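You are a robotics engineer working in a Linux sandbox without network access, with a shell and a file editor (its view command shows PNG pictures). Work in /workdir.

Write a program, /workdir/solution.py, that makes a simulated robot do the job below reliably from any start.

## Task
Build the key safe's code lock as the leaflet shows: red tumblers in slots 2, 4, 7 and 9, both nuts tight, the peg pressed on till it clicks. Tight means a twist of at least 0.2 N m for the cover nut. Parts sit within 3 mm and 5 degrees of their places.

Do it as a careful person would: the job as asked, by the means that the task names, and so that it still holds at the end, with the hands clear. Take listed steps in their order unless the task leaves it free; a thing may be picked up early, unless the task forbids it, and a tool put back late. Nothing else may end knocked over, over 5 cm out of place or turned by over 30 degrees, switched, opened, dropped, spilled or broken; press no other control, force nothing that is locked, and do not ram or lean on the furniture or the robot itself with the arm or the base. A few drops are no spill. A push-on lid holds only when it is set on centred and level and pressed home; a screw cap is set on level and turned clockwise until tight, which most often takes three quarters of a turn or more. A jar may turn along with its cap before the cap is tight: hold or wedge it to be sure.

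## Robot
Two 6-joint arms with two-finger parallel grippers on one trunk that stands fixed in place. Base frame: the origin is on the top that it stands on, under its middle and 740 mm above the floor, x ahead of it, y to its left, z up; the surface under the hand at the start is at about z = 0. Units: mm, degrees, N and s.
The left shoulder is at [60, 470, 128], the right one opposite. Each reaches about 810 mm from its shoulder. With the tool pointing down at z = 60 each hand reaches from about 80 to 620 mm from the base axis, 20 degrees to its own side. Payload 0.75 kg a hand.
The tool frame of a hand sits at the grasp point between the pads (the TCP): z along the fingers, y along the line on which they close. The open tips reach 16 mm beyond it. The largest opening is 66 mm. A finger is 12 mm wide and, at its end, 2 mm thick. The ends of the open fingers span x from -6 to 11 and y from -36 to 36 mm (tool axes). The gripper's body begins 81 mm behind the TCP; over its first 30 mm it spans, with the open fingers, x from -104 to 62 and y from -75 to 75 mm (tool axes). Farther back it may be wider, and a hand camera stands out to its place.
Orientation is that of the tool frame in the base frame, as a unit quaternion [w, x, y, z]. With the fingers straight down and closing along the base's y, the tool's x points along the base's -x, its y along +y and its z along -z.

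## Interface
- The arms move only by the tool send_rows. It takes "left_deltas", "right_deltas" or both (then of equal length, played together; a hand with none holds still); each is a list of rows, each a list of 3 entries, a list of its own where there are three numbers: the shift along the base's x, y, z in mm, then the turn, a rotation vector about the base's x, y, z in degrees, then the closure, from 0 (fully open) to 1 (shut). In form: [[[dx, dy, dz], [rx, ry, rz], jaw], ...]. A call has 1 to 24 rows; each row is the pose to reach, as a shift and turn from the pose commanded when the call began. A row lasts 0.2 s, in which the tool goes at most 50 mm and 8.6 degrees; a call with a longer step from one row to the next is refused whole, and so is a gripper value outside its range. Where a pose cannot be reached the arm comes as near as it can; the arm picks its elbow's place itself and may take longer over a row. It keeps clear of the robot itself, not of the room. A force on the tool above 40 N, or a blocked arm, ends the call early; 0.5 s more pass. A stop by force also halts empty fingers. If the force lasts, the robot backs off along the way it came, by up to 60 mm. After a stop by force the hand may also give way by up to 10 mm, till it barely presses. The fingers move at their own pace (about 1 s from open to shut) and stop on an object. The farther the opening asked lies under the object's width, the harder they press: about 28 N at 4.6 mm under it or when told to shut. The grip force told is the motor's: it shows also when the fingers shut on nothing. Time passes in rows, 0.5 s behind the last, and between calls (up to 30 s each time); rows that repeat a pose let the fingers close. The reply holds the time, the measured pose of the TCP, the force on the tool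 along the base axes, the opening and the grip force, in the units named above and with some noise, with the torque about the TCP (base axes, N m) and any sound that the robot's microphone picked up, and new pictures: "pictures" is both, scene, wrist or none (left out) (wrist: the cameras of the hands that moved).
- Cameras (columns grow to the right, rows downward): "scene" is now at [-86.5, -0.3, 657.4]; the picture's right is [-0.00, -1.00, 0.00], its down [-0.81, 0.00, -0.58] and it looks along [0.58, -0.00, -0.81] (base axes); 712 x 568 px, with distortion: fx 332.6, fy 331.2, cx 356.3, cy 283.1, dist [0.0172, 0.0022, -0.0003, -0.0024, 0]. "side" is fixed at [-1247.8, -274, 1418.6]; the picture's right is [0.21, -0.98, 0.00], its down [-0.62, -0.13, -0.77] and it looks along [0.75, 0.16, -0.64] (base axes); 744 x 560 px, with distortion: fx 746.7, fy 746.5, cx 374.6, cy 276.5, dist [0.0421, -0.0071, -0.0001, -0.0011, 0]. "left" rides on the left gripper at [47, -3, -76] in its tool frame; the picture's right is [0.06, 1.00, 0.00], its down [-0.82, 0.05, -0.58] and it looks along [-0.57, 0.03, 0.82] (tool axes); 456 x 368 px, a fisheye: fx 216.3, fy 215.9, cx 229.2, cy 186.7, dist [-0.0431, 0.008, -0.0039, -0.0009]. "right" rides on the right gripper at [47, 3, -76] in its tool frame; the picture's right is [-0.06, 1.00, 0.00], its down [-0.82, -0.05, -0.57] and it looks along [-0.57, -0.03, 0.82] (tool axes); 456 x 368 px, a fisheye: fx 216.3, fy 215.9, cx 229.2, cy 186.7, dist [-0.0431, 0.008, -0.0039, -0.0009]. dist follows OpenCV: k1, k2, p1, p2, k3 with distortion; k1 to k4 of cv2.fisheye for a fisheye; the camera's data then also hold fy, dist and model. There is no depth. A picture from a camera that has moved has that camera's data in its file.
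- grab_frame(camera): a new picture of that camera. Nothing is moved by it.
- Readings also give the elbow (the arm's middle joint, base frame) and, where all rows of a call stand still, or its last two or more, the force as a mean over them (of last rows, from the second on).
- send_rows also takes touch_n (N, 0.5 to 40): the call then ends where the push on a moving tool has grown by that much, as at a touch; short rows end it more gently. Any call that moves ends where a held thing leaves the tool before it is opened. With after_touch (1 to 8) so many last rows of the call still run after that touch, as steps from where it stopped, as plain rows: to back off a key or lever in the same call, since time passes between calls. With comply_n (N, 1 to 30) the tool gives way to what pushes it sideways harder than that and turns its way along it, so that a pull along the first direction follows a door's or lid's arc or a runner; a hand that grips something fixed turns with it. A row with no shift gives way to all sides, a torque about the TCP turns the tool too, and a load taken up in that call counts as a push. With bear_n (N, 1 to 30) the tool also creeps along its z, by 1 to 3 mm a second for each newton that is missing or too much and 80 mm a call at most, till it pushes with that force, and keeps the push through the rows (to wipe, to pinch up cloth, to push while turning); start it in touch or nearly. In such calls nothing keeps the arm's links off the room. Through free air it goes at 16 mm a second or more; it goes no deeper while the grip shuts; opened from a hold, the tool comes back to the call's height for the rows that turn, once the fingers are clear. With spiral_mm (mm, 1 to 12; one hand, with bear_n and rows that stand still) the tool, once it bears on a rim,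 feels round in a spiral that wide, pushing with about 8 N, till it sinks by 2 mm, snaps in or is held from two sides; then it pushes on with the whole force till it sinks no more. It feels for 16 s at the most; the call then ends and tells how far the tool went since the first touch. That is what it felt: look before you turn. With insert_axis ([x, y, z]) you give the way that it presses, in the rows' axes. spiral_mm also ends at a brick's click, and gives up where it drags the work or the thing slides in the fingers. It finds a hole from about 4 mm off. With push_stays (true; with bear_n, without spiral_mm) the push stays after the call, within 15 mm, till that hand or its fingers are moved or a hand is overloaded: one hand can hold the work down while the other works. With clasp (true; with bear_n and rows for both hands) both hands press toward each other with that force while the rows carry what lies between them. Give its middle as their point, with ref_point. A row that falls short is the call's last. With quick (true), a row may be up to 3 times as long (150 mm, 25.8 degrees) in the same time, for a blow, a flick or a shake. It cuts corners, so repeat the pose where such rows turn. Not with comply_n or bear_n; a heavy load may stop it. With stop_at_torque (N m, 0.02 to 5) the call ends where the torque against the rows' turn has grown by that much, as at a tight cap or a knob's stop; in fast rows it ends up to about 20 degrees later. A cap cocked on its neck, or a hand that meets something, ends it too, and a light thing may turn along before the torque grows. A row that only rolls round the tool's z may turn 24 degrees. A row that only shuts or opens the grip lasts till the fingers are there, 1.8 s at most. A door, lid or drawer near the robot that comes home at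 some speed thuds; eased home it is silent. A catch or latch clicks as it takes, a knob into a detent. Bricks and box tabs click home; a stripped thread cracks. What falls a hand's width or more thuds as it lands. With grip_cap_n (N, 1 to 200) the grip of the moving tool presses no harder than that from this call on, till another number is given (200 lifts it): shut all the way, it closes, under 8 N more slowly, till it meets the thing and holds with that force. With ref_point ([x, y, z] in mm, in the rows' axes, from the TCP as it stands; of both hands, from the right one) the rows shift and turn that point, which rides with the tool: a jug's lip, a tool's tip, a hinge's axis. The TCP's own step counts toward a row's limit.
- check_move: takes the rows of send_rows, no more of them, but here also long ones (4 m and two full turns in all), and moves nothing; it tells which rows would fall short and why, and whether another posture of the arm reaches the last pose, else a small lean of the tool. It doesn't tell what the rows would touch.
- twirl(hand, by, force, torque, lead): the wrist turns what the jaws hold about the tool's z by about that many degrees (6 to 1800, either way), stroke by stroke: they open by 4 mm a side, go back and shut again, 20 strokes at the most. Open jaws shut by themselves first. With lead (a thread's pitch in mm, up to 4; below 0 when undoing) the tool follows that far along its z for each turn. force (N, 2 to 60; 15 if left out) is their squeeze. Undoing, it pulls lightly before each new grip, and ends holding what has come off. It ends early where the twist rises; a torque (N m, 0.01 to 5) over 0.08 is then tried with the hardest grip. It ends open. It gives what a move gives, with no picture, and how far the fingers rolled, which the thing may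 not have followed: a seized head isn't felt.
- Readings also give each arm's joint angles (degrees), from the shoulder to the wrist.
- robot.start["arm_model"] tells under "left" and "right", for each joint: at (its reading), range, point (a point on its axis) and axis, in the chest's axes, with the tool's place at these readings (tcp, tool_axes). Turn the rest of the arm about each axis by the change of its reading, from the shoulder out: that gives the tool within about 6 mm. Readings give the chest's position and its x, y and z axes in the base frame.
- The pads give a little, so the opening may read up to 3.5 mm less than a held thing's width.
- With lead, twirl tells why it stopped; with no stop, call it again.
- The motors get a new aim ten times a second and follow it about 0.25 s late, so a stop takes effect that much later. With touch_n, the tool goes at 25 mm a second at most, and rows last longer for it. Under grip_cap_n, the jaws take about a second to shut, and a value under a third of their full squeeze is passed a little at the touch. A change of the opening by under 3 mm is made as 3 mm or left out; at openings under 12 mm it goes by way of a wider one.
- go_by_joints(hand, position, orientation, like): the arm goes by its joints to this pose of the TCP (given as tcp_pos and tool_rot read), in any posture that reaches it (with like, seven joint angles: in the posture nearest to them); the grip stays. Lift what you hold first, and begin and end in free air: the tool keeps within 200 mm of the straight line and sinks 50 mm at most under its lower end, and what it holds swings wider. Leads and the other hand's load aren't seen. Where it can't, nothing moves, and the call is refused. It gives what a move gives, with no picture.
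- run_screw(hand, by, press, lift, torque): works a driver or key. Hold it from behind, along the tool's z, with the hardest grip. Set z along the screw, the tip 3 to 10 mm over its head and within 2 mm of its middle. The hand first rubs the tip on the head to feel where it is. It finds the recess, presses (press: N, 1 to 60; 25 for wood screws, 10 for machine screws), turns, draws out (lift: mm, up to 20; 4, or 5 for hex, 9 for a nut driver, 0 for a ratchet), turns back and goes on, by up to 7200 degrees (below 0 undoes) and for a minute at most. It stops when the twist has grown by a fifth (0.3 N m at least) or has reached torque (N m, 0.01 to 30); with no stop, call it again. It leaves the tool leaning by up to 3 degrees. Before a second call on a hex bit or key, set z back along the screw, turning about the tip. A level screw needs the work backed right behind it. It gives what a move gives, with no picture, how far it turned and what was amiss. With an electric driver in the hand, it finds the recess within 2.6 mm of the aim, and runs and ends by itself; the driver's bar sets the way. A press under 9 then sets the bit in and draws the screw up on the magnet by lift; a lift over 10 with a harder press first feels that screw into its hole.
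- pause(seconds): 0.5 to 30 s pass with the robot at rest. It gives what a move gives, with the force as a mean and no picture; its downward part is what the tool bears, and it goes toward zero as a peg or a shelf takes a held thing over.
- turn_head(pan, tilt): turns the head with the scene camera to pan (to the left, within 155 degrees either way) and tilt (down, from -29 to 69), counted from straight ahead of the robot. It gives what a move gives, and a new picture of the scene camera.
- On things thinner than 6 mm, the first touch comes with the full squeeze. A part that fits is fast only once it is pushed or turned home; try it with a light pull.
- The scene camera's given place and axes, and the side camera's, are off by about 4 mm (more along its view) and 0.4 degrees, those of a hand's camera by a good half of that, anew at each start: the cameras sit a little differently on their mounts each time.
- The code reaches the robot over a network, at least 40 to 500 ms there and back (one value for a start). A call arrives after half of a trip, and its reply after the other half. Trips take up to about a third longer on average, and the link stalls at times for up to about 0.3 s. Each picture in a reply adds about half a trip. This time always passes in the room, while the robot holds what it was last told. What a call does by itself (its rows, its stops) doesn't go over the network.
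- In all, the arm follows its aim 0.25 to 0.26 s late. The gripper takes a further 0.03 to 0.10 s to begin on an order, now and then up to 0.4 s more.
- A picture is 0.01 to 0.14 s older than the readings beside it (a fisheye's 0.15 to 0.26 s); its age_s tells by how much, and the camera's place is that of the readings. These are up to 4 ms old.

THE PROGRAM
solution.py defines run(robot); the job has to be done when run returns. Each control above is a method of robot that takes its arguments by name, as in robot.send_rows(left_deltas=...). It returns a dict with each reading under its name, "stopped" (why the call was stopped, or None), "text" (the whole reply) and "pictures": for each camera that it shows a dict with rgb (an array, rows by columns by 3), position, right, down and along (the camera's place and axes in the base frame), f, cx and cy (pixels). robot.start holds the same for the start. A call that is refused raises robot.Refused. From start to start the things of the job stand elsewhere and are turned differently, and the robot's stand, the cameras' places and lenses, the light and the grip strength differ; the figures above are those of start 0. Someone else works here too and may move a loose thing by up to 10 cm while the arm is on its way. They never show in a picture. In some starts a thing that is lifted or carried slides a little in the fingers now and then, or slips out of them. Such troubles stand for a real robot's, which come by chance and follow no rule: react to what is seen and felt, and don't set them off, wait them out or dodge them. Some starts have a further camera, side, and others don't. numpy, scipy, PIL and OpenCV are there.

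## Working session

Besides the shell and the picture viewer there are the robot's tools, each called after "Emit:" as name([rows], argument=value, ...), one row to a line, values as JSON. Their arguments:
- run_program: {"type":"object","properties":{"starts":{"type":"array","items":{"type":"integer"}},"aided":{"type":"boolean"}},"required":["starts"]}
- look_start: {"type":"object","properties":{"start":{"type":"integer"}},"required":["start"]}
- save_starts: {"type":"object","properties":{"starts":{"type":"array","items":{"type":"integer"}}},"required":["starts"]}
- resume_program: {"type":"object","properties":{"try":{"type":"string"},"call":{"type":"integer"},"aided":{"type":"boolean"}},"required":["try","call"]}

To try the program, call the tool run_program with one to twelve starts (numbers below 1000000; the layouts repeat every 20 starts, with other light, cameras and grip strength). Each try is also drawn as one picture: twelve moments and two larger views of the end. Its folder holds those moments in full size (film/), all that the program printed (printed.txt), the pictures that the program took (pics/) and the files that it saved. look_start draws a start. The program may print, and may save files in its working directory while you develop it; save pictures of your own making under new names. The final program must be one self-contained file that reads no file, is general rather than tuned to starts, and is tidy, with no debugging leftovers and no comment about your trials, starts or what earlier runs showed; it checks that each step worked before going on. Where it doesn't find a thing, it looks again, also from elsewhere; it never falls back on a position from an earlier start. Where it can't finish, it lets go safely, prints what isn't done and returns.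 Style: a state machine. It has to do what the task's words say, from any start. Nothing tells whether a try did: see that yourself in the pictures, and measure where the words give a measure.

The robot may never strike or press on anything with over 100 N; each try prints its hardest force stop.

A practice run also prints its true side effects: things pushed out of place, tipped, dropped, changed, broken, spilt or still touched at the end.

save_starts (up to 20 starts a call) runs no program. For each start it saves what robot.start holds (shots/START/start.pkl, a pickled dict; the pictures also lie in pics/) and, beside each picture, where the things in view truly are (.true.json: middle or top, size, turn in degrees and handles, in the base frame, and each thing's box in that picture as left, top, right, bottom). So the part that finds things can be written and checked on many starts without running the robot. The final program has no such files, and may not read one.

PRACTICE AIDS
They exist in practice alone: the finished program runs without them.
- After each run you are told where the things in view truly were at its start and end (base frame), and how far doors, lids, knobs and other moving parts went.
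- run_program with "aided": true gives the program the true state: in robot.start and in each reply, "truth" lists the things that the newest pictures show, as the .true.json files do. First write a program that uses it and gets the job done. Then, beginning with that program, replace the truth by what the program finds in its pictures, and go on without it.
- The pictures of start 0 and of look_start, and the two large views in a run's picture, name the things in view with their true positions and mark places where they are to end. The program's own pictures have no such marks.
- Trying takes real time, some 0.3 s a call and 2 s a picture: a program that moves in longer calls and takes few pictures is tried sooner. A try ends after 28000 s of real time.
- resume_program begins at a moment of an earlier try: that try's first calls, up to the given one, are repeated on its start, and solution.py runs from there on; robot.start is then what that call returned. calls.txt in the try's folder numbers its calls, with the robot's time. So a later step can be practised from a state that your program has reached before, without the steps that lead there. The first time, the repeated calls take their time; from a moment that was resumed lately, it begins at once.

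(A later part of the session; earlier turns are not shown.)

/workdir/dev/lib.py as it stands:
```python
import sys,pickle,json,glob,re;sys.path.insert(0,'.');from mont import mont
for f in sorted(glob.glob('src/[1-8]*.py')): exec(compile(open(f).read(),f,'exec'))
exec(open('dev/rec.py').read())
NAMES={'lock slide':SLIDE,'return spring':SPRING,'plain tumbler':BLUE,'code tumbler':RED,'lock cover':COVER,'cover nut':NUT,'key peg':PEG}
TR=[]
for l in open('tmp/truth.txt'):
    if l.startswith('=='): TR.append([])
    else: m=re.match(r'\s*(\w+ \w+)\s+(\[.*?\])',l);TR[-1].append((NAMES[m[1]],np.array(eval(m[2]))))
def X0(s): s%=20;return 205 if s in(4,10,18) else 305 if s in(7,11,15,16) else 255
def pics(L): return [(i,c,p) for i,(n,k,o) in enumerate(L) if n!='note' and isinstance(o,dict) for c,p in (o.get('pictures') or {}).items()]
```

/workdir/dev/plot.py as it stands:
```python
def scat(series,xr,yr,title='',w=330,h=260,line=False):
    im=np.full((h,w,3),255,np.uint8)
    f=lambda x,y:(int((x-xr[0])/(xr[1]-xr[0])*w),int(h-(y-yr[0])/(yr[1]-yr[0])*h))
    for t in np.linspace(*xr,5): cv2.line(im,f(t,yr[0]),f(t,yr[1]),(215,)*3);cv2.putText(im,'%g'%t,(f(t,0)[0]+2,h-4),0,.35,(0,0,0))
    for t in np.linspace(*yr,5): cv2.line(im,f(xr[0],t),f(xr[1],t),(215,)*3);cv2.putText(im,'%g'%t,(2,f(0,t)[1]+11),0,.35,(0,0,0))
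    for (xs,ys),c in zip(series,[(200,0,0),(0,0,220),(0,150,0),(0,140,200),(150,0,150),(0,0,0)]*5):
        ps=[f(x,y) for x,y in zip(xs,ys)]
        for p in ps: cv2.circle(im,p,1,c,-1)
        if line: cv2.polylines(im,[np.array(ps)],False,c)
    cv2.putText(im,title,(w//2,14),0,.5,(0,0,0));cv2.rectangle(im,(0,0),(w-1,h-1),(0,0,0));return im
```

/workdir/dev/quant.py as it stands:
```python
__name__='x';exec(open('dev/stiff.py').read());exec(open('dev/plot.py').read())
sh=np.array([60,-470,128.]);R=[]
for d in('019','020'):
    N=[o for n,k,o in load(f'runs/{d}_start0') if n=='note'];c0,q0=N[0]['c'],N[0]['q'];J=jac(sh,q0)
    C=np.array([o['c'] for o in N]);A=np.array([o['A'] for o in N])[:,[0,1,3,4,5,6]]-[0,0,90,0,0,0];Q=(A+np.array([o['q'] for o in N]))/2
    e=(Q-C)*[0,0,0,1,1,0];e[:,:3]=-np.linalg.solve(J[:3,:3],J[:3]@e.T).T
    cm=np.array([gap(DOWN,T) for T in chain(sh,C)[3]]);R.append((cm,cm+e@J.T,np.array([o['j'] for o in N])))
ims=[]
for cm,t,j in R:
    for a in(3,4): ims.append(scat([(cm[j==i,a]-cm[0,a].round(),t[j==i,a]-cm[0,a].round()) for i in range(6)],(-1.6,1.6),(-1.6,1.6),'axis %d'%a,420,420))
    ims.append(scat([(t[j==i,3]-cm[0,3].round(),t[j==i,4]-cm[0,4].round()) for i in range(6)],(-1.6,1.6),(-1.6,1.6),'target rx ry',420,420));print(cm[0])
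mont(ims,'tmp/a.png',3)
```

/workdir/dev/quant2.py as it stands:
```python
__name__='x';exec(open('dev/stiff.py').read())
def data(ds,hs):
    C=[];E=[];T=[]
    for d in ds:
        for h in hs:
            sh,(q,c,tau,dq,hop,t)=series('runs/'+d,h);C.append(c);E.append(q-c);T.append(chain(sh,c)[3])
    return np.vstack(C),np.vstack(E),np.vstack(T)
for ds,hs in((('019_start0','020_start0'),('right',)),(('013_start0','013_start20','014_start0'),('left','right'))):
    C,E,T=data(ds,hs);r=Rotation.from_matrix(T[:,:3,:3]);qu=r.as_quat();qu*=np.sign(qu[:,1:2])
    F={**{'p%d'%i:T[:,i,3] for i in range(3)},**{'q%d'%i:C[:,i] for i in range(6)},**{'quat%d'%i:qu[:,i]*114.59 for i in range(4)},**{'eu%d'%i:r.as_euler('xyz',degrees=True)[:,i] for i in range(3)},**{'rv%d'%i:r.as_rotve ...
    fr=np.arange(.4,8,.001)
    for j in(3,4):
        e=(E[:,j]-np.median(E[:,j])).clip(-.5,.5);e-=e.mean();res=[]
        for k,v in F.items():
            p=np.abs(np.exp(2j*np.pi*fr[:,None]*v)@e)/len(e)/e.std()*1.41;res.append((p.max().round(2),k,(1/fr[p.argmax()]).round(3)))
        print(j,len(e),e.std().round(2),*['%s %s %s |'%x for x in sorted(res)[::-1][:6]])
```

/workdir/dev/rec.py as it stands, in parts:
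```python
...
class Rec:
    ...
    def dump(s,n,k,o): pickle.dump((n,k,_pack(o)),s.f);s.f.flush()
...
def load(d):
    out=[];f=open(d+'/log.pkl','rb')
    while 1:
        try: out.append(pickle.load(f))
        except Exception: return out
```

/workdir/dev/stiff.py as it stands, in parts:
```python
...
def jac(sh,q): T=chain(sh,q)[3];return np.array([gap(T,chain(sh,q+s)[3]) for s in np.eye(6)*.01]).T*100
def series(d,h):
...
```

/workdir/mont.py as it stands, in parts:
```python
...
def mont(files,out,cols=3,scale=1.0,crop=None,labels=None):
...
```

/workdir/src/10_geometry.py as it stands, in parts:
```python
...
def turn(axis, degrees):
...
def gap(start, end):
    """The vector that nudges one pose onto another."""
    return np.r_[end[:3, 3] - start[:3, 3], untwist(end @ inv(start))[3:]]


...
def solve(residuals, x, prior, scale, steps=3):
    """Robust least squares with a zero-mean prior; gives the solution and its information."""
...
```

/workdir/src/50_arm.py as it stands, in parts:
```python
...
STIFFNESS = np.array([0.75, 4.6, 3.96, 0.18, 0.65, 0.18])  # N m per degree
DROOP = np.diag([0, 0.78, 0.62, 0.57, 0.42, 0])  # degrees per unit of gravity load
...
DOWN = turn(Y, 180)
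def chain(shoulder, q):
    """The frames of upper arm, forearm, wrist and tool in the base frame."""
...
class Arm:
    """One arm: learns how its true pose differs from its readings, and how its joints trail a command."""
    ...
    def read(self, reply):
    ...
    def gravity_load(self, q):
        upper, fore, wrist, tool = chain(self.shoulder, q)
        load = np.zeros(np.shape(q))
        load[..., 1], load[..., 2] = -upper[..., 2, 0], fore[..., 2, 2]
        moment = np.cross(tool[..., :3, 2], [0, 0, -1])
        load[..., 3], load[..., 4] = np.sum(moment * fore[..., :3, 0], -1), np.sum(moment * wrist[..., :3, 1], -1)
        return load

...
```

View /workdir/tmp/a.png

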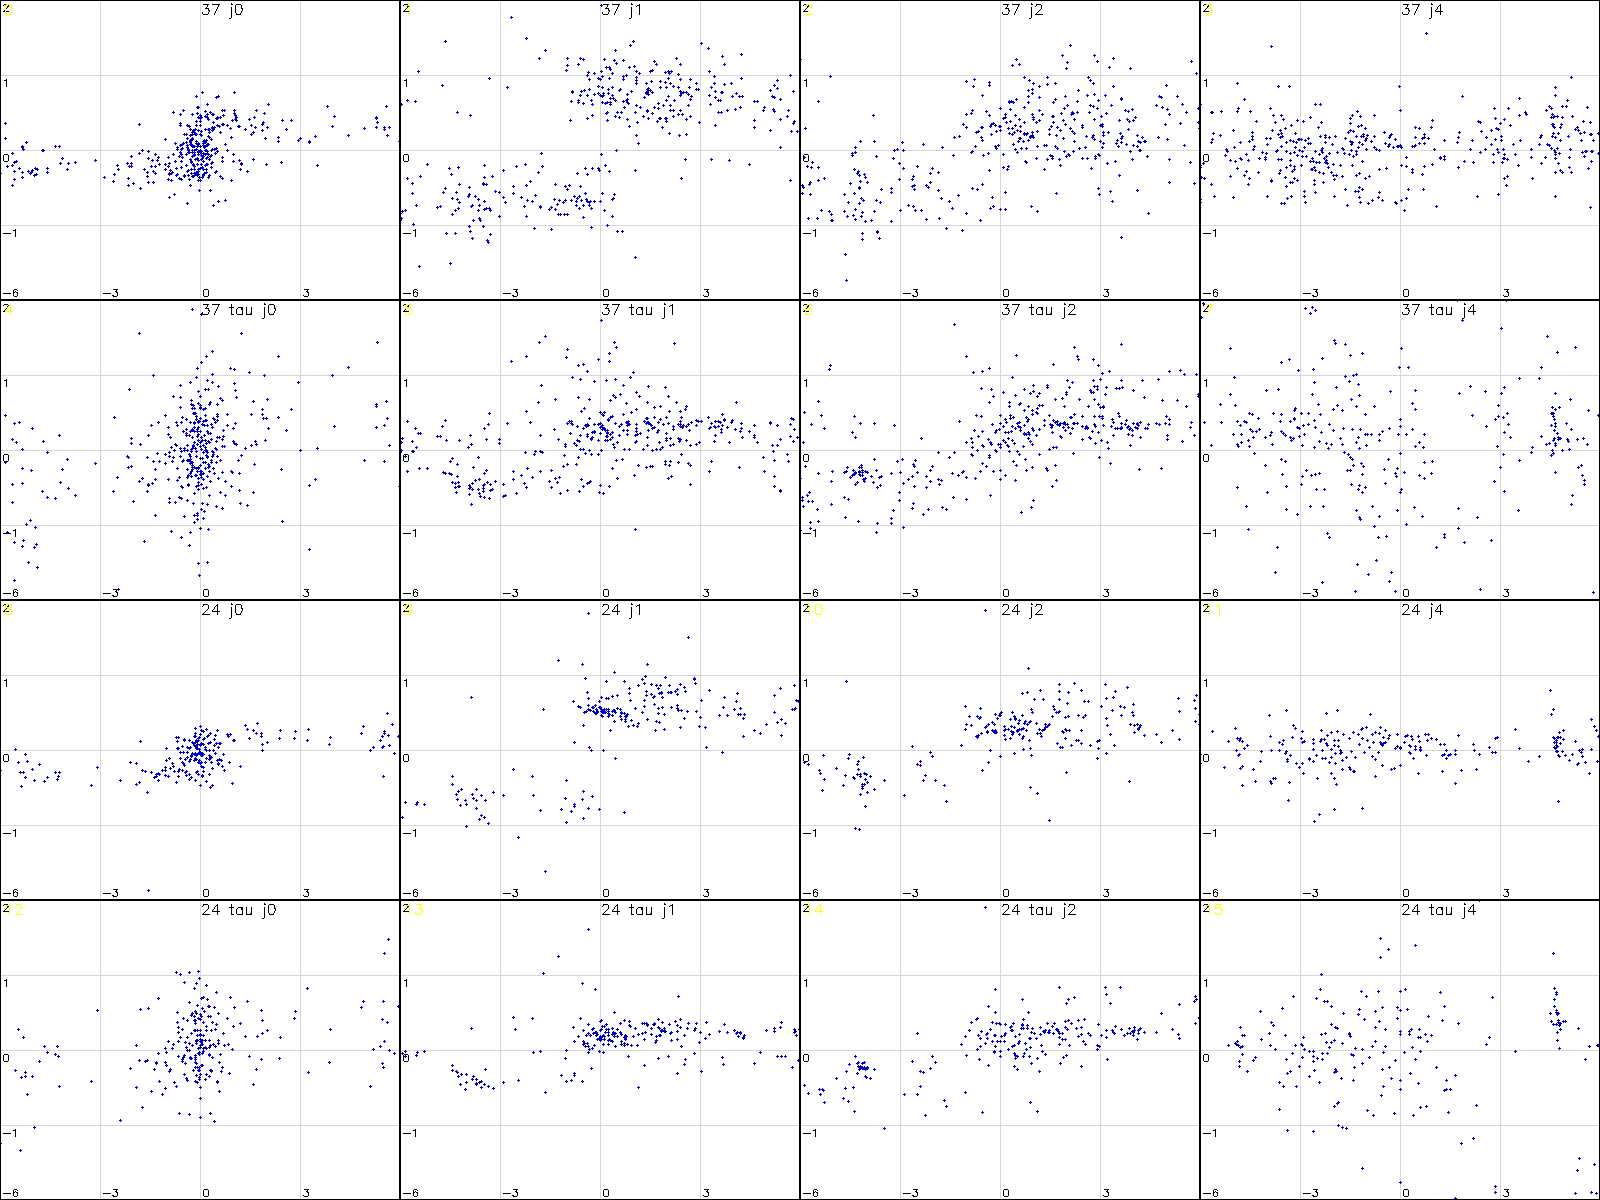

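```bash
cd /workdir && cat > dev/fr2.py <<'E'
__name__='x';exec(open('dev/stiff.py').read());exec(open('dev/plot.py').read())
class A: pass
def gl(sh,q): a=A();a.shoulder=sh;return Arm.gravity_load(a,q)
D={}
for d in ('029_start37','029_start24','029_start23','029_start38'):
  for h in('left','right'):
    sh,(q,c,tau,dq,hop,t)=series('runs/'+d,h);e=c-q+gl(sh,q)@DROOP.T;D[d[-2:],h]=(sh,q,c,tau,dq,hop,t,e)
    print(d,h,len(q),'mad',1.48*np.median(np.abs(e-np.median(e,0)),0),'lag1',[round(np.corrcoef(e[1:,j].clip(-1,1),e[:-1,j].clip(-1,1))[0,1],2) for j in(3,4)])
pickle.dump(D,open('tmp/fr.pkl','wb'))
sh,q,c,tau,dq,hop,t,e=D['37','left']
i=np.searchsorted(t[:,0],305)
for k in range(i,i+36): print(t[k,0],'rv',gap(DOWN,chain(sh,c[k])[3])[3:],'meas',gap(DOWN,chain(sh,q[k])[3])[3:],'e',e[k],'tau',(-tau[k]/STIFFNESS)[1:3])
E
python dev/fr2.py; python dev/quant2.py
```

```text
029_start37 left 466 mad [0.35 0.76 0.55 0.16 0.29 0.39] lag1 [np.float64(0.33), np.float64(0.32)]
029_start37 right 519 mad [0.45 0.77 0.61 0.23 0.35 0.48] lag1 [np.float64(0.44), np.float64(0.45)]
029_start24 left 284 mad [0.25 0.34 0.33 0.15 0.2 0.42] lag1 [np.float64(0.33), np.float64(0.34)]
029_start24 right 157 mad [0.3 0.66 0.62 0.18 0.21 0.59] lag1 [np.float64(0.13), np.float64(0.29)]
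029_start23 left 306 mad [0.23 0.44 0.45 0.15 0.26 0.47] lag1 [np.float64(0.46), np.float64(0.25)]
029_start23 right 271 mad [0.3 0.85 0.64 0.19 0.29 0.54] lag1 [np.float64(0.51), np.float64(0.49)]
029_start38 left 1070 mad [0.34 0.41 0.47 0.15 0.26 0.31] lag1 [np.float64(0.23), np.float64(0.2)]
029_start38 right 101 mad [0.33 0.4 0.55 0.21 0.28 0.3] lag1 [np.float64(0.2), np.float64(0.14)]
306.7 rv [-0.86 -2.57 -2.01] meas [0 -2.06 -1.95] e [-0.04 1.28 -0.81 0.08 0.45 0.04] tau [0.36 0.46]
308.1 rv [-0.11 -2.27 -1.77] meas [1.03 -1.72 -2.06] e [0.12 1.04 -0.18 0.01 -0.23 -0.16] tau [0.28 0.1]
309.1 rv [-0.14 -1.65 -2.29] meas [0.8 -1.37 -2.06] e [0.39 1.18 -0.09 -0.17 -0.16 0.64] tau [0.31 0.23]
310.0 rv [-0.14 -1.91 -2.3] meas [0.57 -1.37 -2.06] e [0.23 0.96 0.29 0.17 -0.22 0.45] tau [0.36 0.31]
310.7 rv [-0.15 -1.95 -2.71] meas [0.69 -1.49 -2.41] e [-0.13 1.02 0.64 0.05 -0.7 0.15] tau [0.45 -0.02]
311.7 rv [-2.09 -2.69 -1.99] meas [0.57 -1.37 -2.06] e [-0.07 -0.69 -0.01 0.07 -0.36 -0.11] tau [-0.22 0.32]
312.6 rv [-1.68 -1.96 -2.13] meas [0 -1.37 -2.18] e [0.42 -0.24 1.09 -0.2 -0.71 0.4] tau [0.33 0.74]
313.5 rv [-1.16 -1.73 -2.09] meas [0.23 -1.15 -2.18] e [0.37 0.71 -0.24 -0.08 -0.07 0.3] tau [-0.38 -1.03]
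314.4 rv [-1.39 -2.08 -1.53] meas [0.23 -1.49 -2.06] e [0.27 -0.21 0.97 -0.17 -0.56 -0.23] tau [0.26 0.58]
315.3 rv [-1.58 -2.02 -2] meas [1.15 -0.92 -2.06] e [0.42 -1.08 0.64 -0.18 -0.6 0.39] tau [-0.13 0.44]
316.2 rv [-1.34 -2.39 -2.53] meas [0.57 -1.26 -2.41] e [0.21 -0.42 0.32 0.19 -0.21 0.33] tau [0.36 1.02]
316.9 rv [-0.08 -1.8 -2.24] meas [0.57 -1.26 -2.52] e [0.32 1.07 0.65 0.2 -0.64 0.01] tau [0.66 0.25]
317.9 rv [-1.99 -2.68 -2.36] meas [0.34 -1.6 -2.41] e [-0.05 -0.52 -0.4 -0.02 0.27 -0.06] tau [-0.55 -0.57]
318.8 rv [-0.37 -1.21 -1.44] meas [-0.11 -1.03 -2.06] e [0.53 0.66 1.21 0.05 -0.26 -0.1] tau [1.43 1.26]
319.6 rv [-1.57 -1.98 -2] meas [-0.34 -1.03 -2.06] e [0.5 -0.46 1.26 0.32 -0.4 0.39] tau [0.67 0.69]
320.6 rv [-1.97 -2.19 -1.98] meas [0.11 -1.03 -2.06] e [0.34 -0.28 -0.12 0.14 -0.06 0.26] tau [-0.49 -0.8]
321.4 rv [-1.58 -2.25 -1.98] meas [0 -1.15 -2.06] e [-0.17 -0.32 0.49 0.33 -0.14 -0.27] tau [0.34 0.83]
322.2 rv [-0.41 -1.71 -2.13] meas [-0.11 -1.49 -2.06] e [-0.19 1.32 0.41 0.06 -0.17 -0.13] tau [1.51 1.37]
323.1 rv [-1.61 -2.17 -2.13] meas [0.8 -0.92 -2.06] e [-0.01 -0.86 0.16 0.1 -0.12 0.07] tau [-0.2 0.3]
324.0 rv [-1.47 -3.2 -2.09] meas [0.46 -2.18 -1.95] e [-0.44 -0.47 0.66 0.12 -0.44 -0.29] tau [0.51 1.12]
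324.8 rv [-0.21 -2.63 -2.15] meas [0.11 -2.52 -1.95] e [-0.38 1.48 0.19 -0.06 -0.09 -0.17] tau [1.25 0.77]
325.7 rv [-0.86 -2.76 -2.11] meas [0.46 -1.95 -1.83] e [-0.48 0.94 -0.68 0.18 0.13 -0.19] tau [-0.46 -1.1]
326.6 rv [-0.55 -1.47 -2.12] meas [-0 -1.26 -2.41] e [0.23 1.02 0.49 -0.06 -0.18 -0.05] tau [0.52 0.16]
327.3 rv [-0.5 -1.59 -2.15] meas [0 -1.26 -2.41] e [-0.32 1.1 0.9 0.09 -0.67 -0.6] tau [1.28 1.09]
328.4 rv [-1.75 -2.21 -1.56] meas [0.69 -1.15 -2.29] e [0.43 -0.74 -0.25 -0.09 0.25 -0.26] tau [-0.2 0.33]
329.3 rv [-0.15 -2.01 -2.25] meas [0.57 -1.83 -1.95] e [-0.22 0.94 0.54 -0.17 -0.3 0.1] tau [0.68 0.47]
330.0 rv [-0.11 -1.82 -2.75] meas [0.46 -1.83 -1.95] e [-0.2 1.22 0.8 -0.28 -0.63 0.63] tau [0.94 0.47]
331.0 rv [-1.31 -2.37 -2.69] meas [1.49 -1.26 -2.41] e [-0.18 -0.89 0.25 -0.18 -0.47 0.16] tau [-0.25 0.18]
331.8 rv [-1.62 -1.91 -2.29] meas [0.46 -1.26 -2.41] e [0.46 -0.48 0.5 -0.32 -0.28 0.4] tau [0.38 0.9]
332.6 rv [-0.37 -1.33 -2.21] meas [0.23 -1.03 -2.41] e [0.31 1.13 0.63 -0 -0.53 0.11] tau [1.34 1.15]
333.8 rv [-2.15 -2.34 -1.87] meas [0.46 -1.15 -2.29] e [0.38 -0.69 -0.79 -0.04 0.53 -0] tau [-0.45 -0.29]
334.6 rv [-2.15 -2.34 -1.87] meas [0.46 -1.15 -2.29] e [0.38 -0.69 -0.79 -0.04 0.53 -0] tau [-0.48 -0.27]
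335.8 rv [-1.05 -1.86 -2.27] meas [0.57 -1.26 -2.18] e [0.07 0.75 -1.39 -0.16 0.83 0.2] tau [-0.58 -0.89]
338.4 rv [-0.05 -2.91 -62.11] meas [1.08 -0.48 -62.26] e [0.57 -1.11 1.02 -0.19 -0.62 0.48] tau [0.13 1.01]
339.6 rv [0.68 -1.86 -62.25] meas [0.84 -1.2 -62.26] e [0.48 0.84 0.11 0.06 0.23 0.47] tau [0.41 0.33]
340.5 rv [0.5 -1.83 -62.33] meas [0.84 -1.2 -62.26] e [0.47 0.82 0.16 -0.11 0.17 0.58] tau [0.37 0.36]
3 460 0.14 0.22 m02 0.392 | 0.21 rv1 0.389 | 0.21 quat3 0.397 | 0.21 p0 0.577 | 0.2 q0 0.371 | 0.19 m20 0.401 |
4 460 0.22 0.23 p1 2.457 | 0.18 p0 0.921 | 0.15 p2 0.133 | 0.14 rv1 1.088 | 0.14 m02 1.027 | 0.14 eu0 1.387 |
3 340 0.19 0.35 q3 0.842 | 0.33 q0 1.067 | 0.31 p1 0.221 | 0.29 p0 0.182 | 0.29 m01 2.174 | 0.27 q5 0.134 |
4 340 0.22 0.28 q0 0.135 | 0.27 q4 1.346 | 0.25 rv1 0.238 | 0.25 eu1 0.242 | 0.24 rv0 0.175 | 0.24 q2 1.153 |
```

```bash
cd /workdir && cat > dev/fr3.py <<'E'
__name__='x';exec(open('dev/stiff.py').read());exec(open('dev/plot.py').read())
D=pickle.load(open('tmp/fr.pkl','rb'));ims=[]
for key in (('37','left'),('24','left'),('38','left')):
    sh,q,c,tau,dq,hop,t,e=D[key]
    W=np.array([np.linalg.solve(jac(sh,a).T,b) for a,b in zip(q,tau)]);F=W[:,:3]*1000*np.pi/180
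    # force-only least squares model
    Jp=np.array([jac(sh,a)[:3]*180/np.pi/1000 for a in q]);P=np.linalg.pinv(Jp.transpose(0,2,1))
    A=-(P*e[:,None,:]).reshape(-1,6);x=np.linalg.lstsq(A,F.ravel(),rcond=None)[0];r=(A@x-F.ravel()).reshape(-1,3)
    print(key,'K',x,'res',1.48*np.median(np.abs(r-np.median(r,0)),0),'F sd',F.std(0))
    stuck=np.abs(dq[:,2])<.08
    ims+=[scat([(e[~stuck,2],e[~stuck,4]),(e[stuck,2],e[stuck,4])],(-2,2),(-1,1),'e2 e4',400,300),scat([(e[~stuck,1],e[~stuck,4]),(e[stuck,1],e[stuck,4])],(-2,2),(-1,1),'e1 e4',400,300),scat([(q[:,2],e[:,4])],(-70,50),(-1,1),'q2 e4',400,300),scat([(e[~stuck,1],e[~stuck,2]),(e[stuck,1],e[stuck,2])],(-2,2),(-2,2),'e1 e2',400,300)]
mont(ims,'tmp/a.png',4)
E
python dev/fr3.py
```

```text
('37', 'left') K [0.8 2.35 3.99 -0.04 3.57 0] res [2.26 3.46 2.09] F sd [4.14 5.94 3.93]
('24', 'left') K [0.94 1.97 3.44 2.32 1.44 0] res [1.24 2.47 1.35] F sd [2.71 4.45 2.92]
('38', 'left') K [1.04 2.72 4.64 1.46 3.35 0] res [1.83 2.86 2.1] F sd [3.91 5.58 3.38]
```

View /workdir/tmp/a.png

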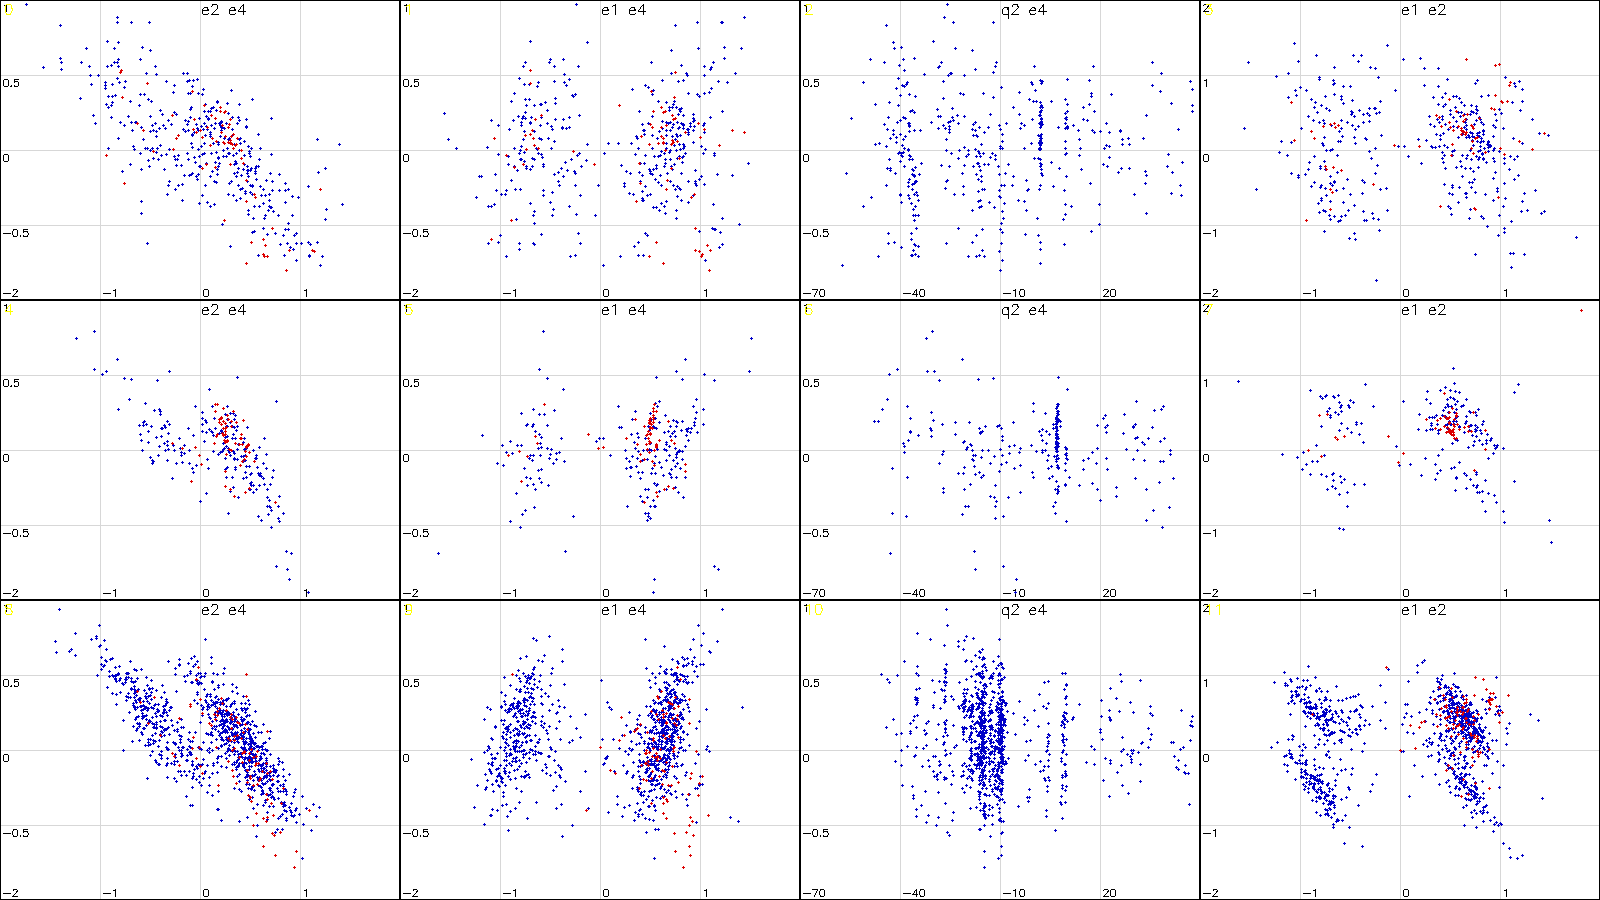

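```bash
cd /workdir && python dev/quant.py && cp tmp/a.png tmp/b.png && cat > dev/fr4.py <<'E'
__name__='x';exec(open('dev/stiff.py').read());exec(open('dev/plot.py').read())
D=pickle.load(open('tmp/fr.pkl','rb'));ims=[]
for key in (('37','left'),('38','left')):
    sh,q,c,tau,dq,hop,t,e=D[key]
    J=np.array([jac(sh,a) for a in c]);w=e*[0,0,0,1,1,0];w[:,3:5]-=np.median(w[:,3:5],0)
    w[:,:3]=-np.linalg.solve(J[:,:3,:3],(J[:,:3]@w[...,None]))[...,0]
    d=w[:,1]+w[:,2]+w[:,4];p=c[:,1]+c[:,2]+c[:,4];ok=(np.abs(q[:,3])<8);ok=ok[1:]&ok[:-1];dp=np.diff(p)[ok];dc=np.diff(c,axis=0)[ok];d0,d1=d[:-1][ok],d[1:][ok]
    print(key,d1.std(),np.corrcoef(d0,d1)[0,1])
    ims+=[scat([(dp,d1)],(-3,3),(-.6,.6),'dp d1',400,300),scat([(dp+d0,d1)],(-1.5,1.5),(-.6,.6),'dp+d0 d1',400,300),scat([(p[1:][ok]-90,d1)],(-4,2),(-.6,.6),'p d1',400,300),scat([(np.arcsinh(dc[:,4]*3),d1)],(-4,4),(-.6,.6),'dc4 d1',400,300)]
mont(ims,'tmp/a.png',4)
E
python dev/fr4.py
```

```text
[254.95 3.15 131.35 0.27 -0.94 2.76]
[256.08 1.57 131.64 0.17 -0.91 2.62]
('37', 'left') 0.22783367433317195 0.41508310748542565
('38', 'left') 0.17712130508359067 0.25004419707147135
```

View /workdir/tmp/a.png

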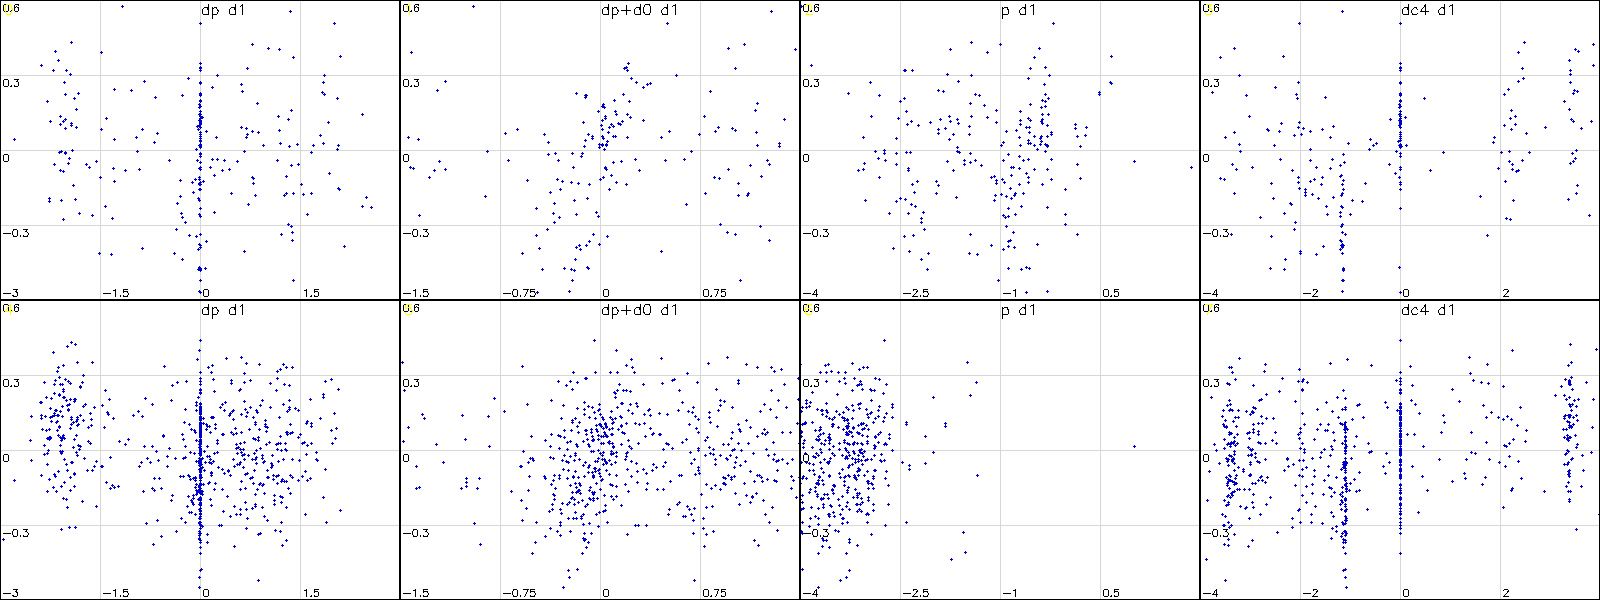

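View /workdir/tmp/b.png

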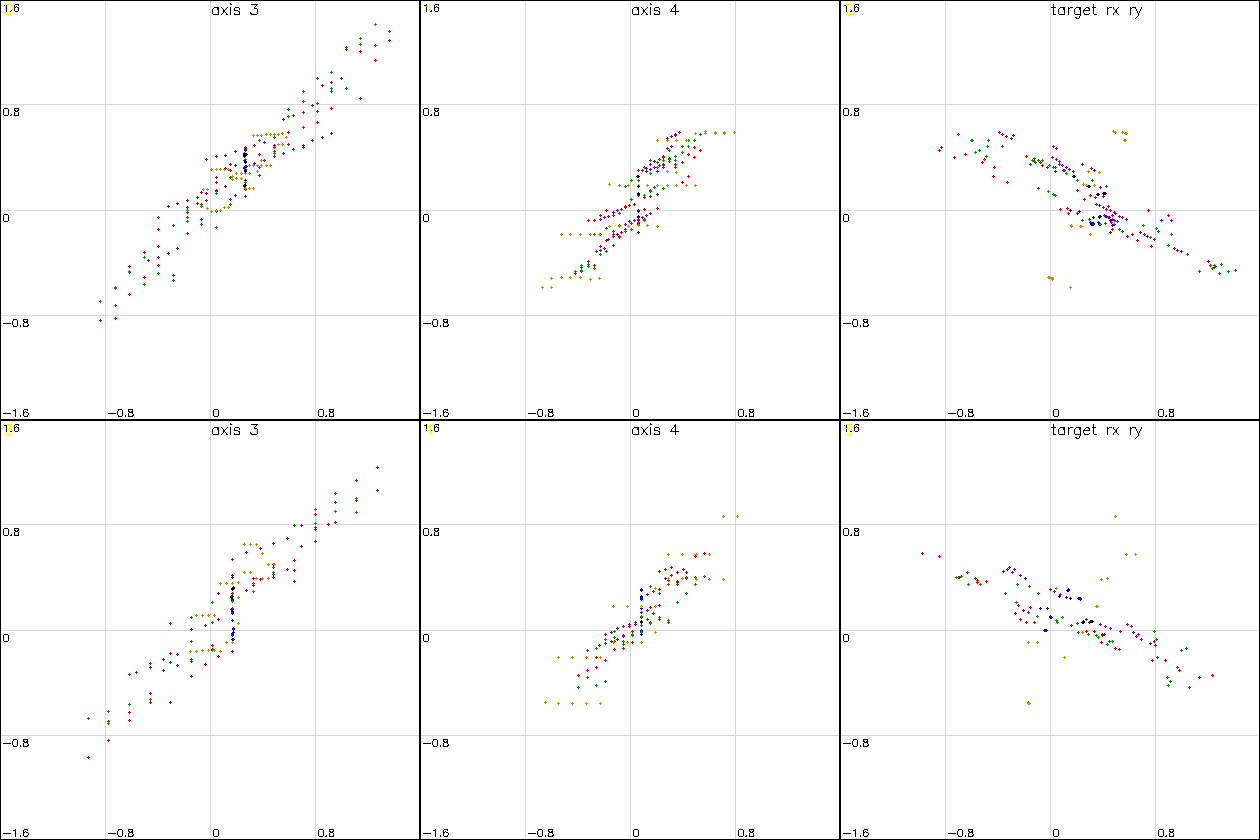

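```bash
cd /workdir && which gcc cc; cat dev/e8.py | head -30; cat > dev/fr5.py <<'E'
__name__='x';exec(open('dev/stiff.py').read());exec(open('dev/plot.py').read())
sh=np.array([60,-470,128.]);ims=[]
for d in('019','020'):
    N=[o for n,k,o in load(f'runs/{d}_start0') if n=='note'];C=np.array([o['c'] for o in N]);A=np.array([o['A'] for o in N])[:,[0,1,3,4,5,6]]-[0,0,90,0,0,0];Q=(A+np.array([o['q'] for o in N]))/2
    x=np.arange(len(C));print(C[0],len(C))
    for j in(3,4): ims.append(scat([(x,C[:,j]-C[0,j]),(x,Q[:,j]-np.median(Q[:,j])),(x,(C[:,1]-C[0,1])/2),(x,(C[:,2]-C[0,2])/2),(x,(C[:,0]-C[0,0]+C[:,5]-C[0,5])/2)],(0,len(C)),(-.8,.8),f'{d} j{j}',1600,260,line=True))
mont(ims,'tmp/a.png',1)
E
python dev/fr5.py
```

```text
def exact(a,c):
    pose=chain(a.shoulder,c)[3];s=-a.sign
    a.read(a.robot.go_by_joints(hand=a.side,position=pose[:3,3].tolist(),like=[float(x) for x in(s*c[0],c[1],0,c[2]+90,s*c[3],c[4],s*c[5])],orientation=np.roll(Rotation.from_matrix(pose[:3,:3]).as_quat(),1).tolist()));a.command=c
def go(robot):
    L,R=setup(robot);a=R
    a.move(a.joints(shift(0,-50,170)@DOWN));a.move(a.joints(shift(0,0,120)@DOWN));a.hop(a.q)
    c0=a.command.copy()
    for k in range(6): exact(a,c0);robot.note('hold',j=-1,c=c0,q=a.q,A=a.reply['right_joint angles'],f=a.reply['right_contact_force'],m=a.reply['right_moment'])
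    for j in range(6):
        amp=[.7,1.2,1.2,.8,.8,.8][j]
        for t in np.r_[np.arange(1,8),np.arange(6,-8,-1),np.arange(-6,2)]/7:
            c=c0+np.eye(6)[j]*amp*t;exact(a,c);robot.note('ramp',j=j,c=c,q=a.q,A=a.reply['right_joint angles'],f=a.reply['right_contact_force'],m=a.reply['right_moment'])
[67.9 32.18 -28.53 -0.75 85.73 65.19] 270
[67.72 32.01 -28.29 -0.77 85.76 65.16] 180which: no gcc in (/usr/local/sbin:/usr/local/bin:/usr/sbin:/usr/bin:/sbin:/bin)
which: no cc in (/usr/local/sbin:/usr/local/bin:/usr/sbin:/usr/bin:/sbin:/bin)
```

View /workdir/tmp/a.png

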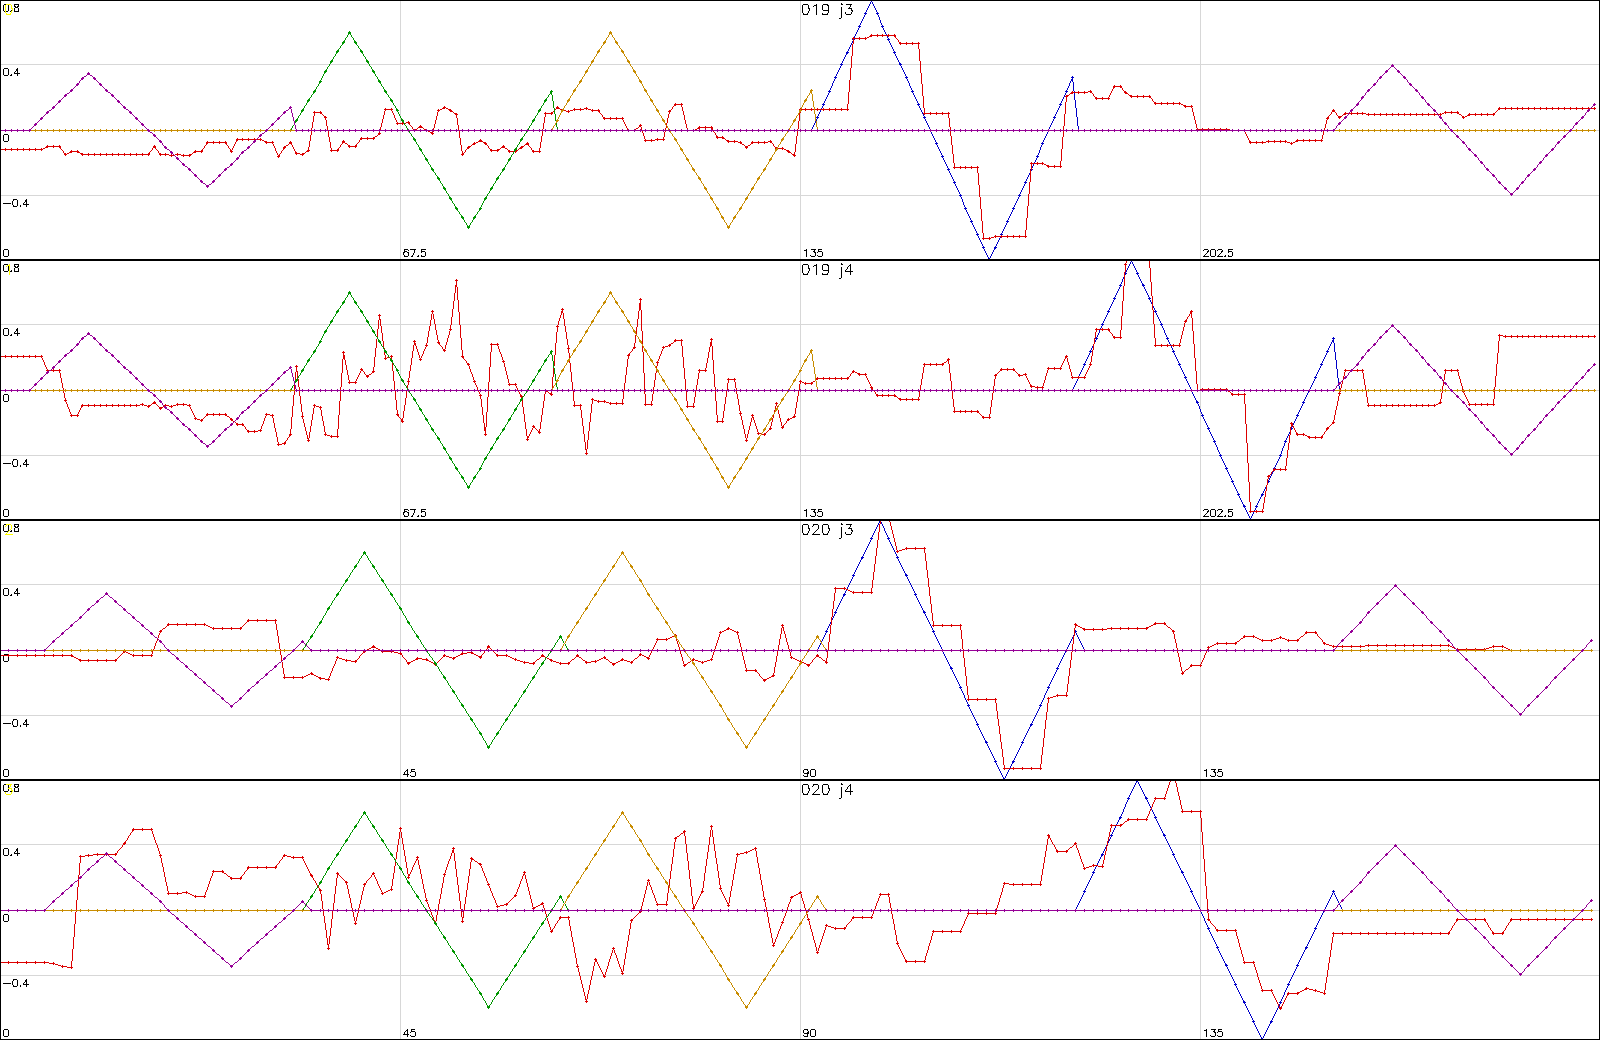

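```bash
cd /workdir && cat > dev/fr6.py <<'E'
__name__='x';exec(open('dev/stiff.py').read());exec(open('dev/plot.py').read())
sh=np.array([60,-470,128.]);ims=[]
N=[o for n,k,o in load(f'runs/019_start0') if n=='note'];C=np.array([o['c'] for o in N]);A=np.array([o['A'] for o in N])[:,[0,1,3,4,5,6]]-[0,0,90,0,0,0];Q=np.array([o['q'] for o in N]);print((A-Q).std(0))
F=np.array([o['f'] for o in N]);x=np.arange(len(C));Q=(A+Q)/2
for j in range(6): ims.append(scat([(x,C[:,j]-C[0,j]),(x,Q[:,j]-np.median(Q[:,j]))],(0,len(C)),(-1.2,1.2),f'j{j}',1600,190,line=True))
P=chain(sh,np.array([o['q'] for o in N]))[3][:,:3,3];P=(P-np.median(P,0))@turn(Z,C[0,0])[:3,:3]
ims.append(scat([(x,P[:,i]) for i in range(3)],(0,len(C)),(-8,8),'rad tan z',1600,250,line=True))
mont(ims,'tmp/a.png',1)
E
python dev/fr6.py
```

```text
[0.03 0.05 0.09 0.07 0.08 0.06]
```

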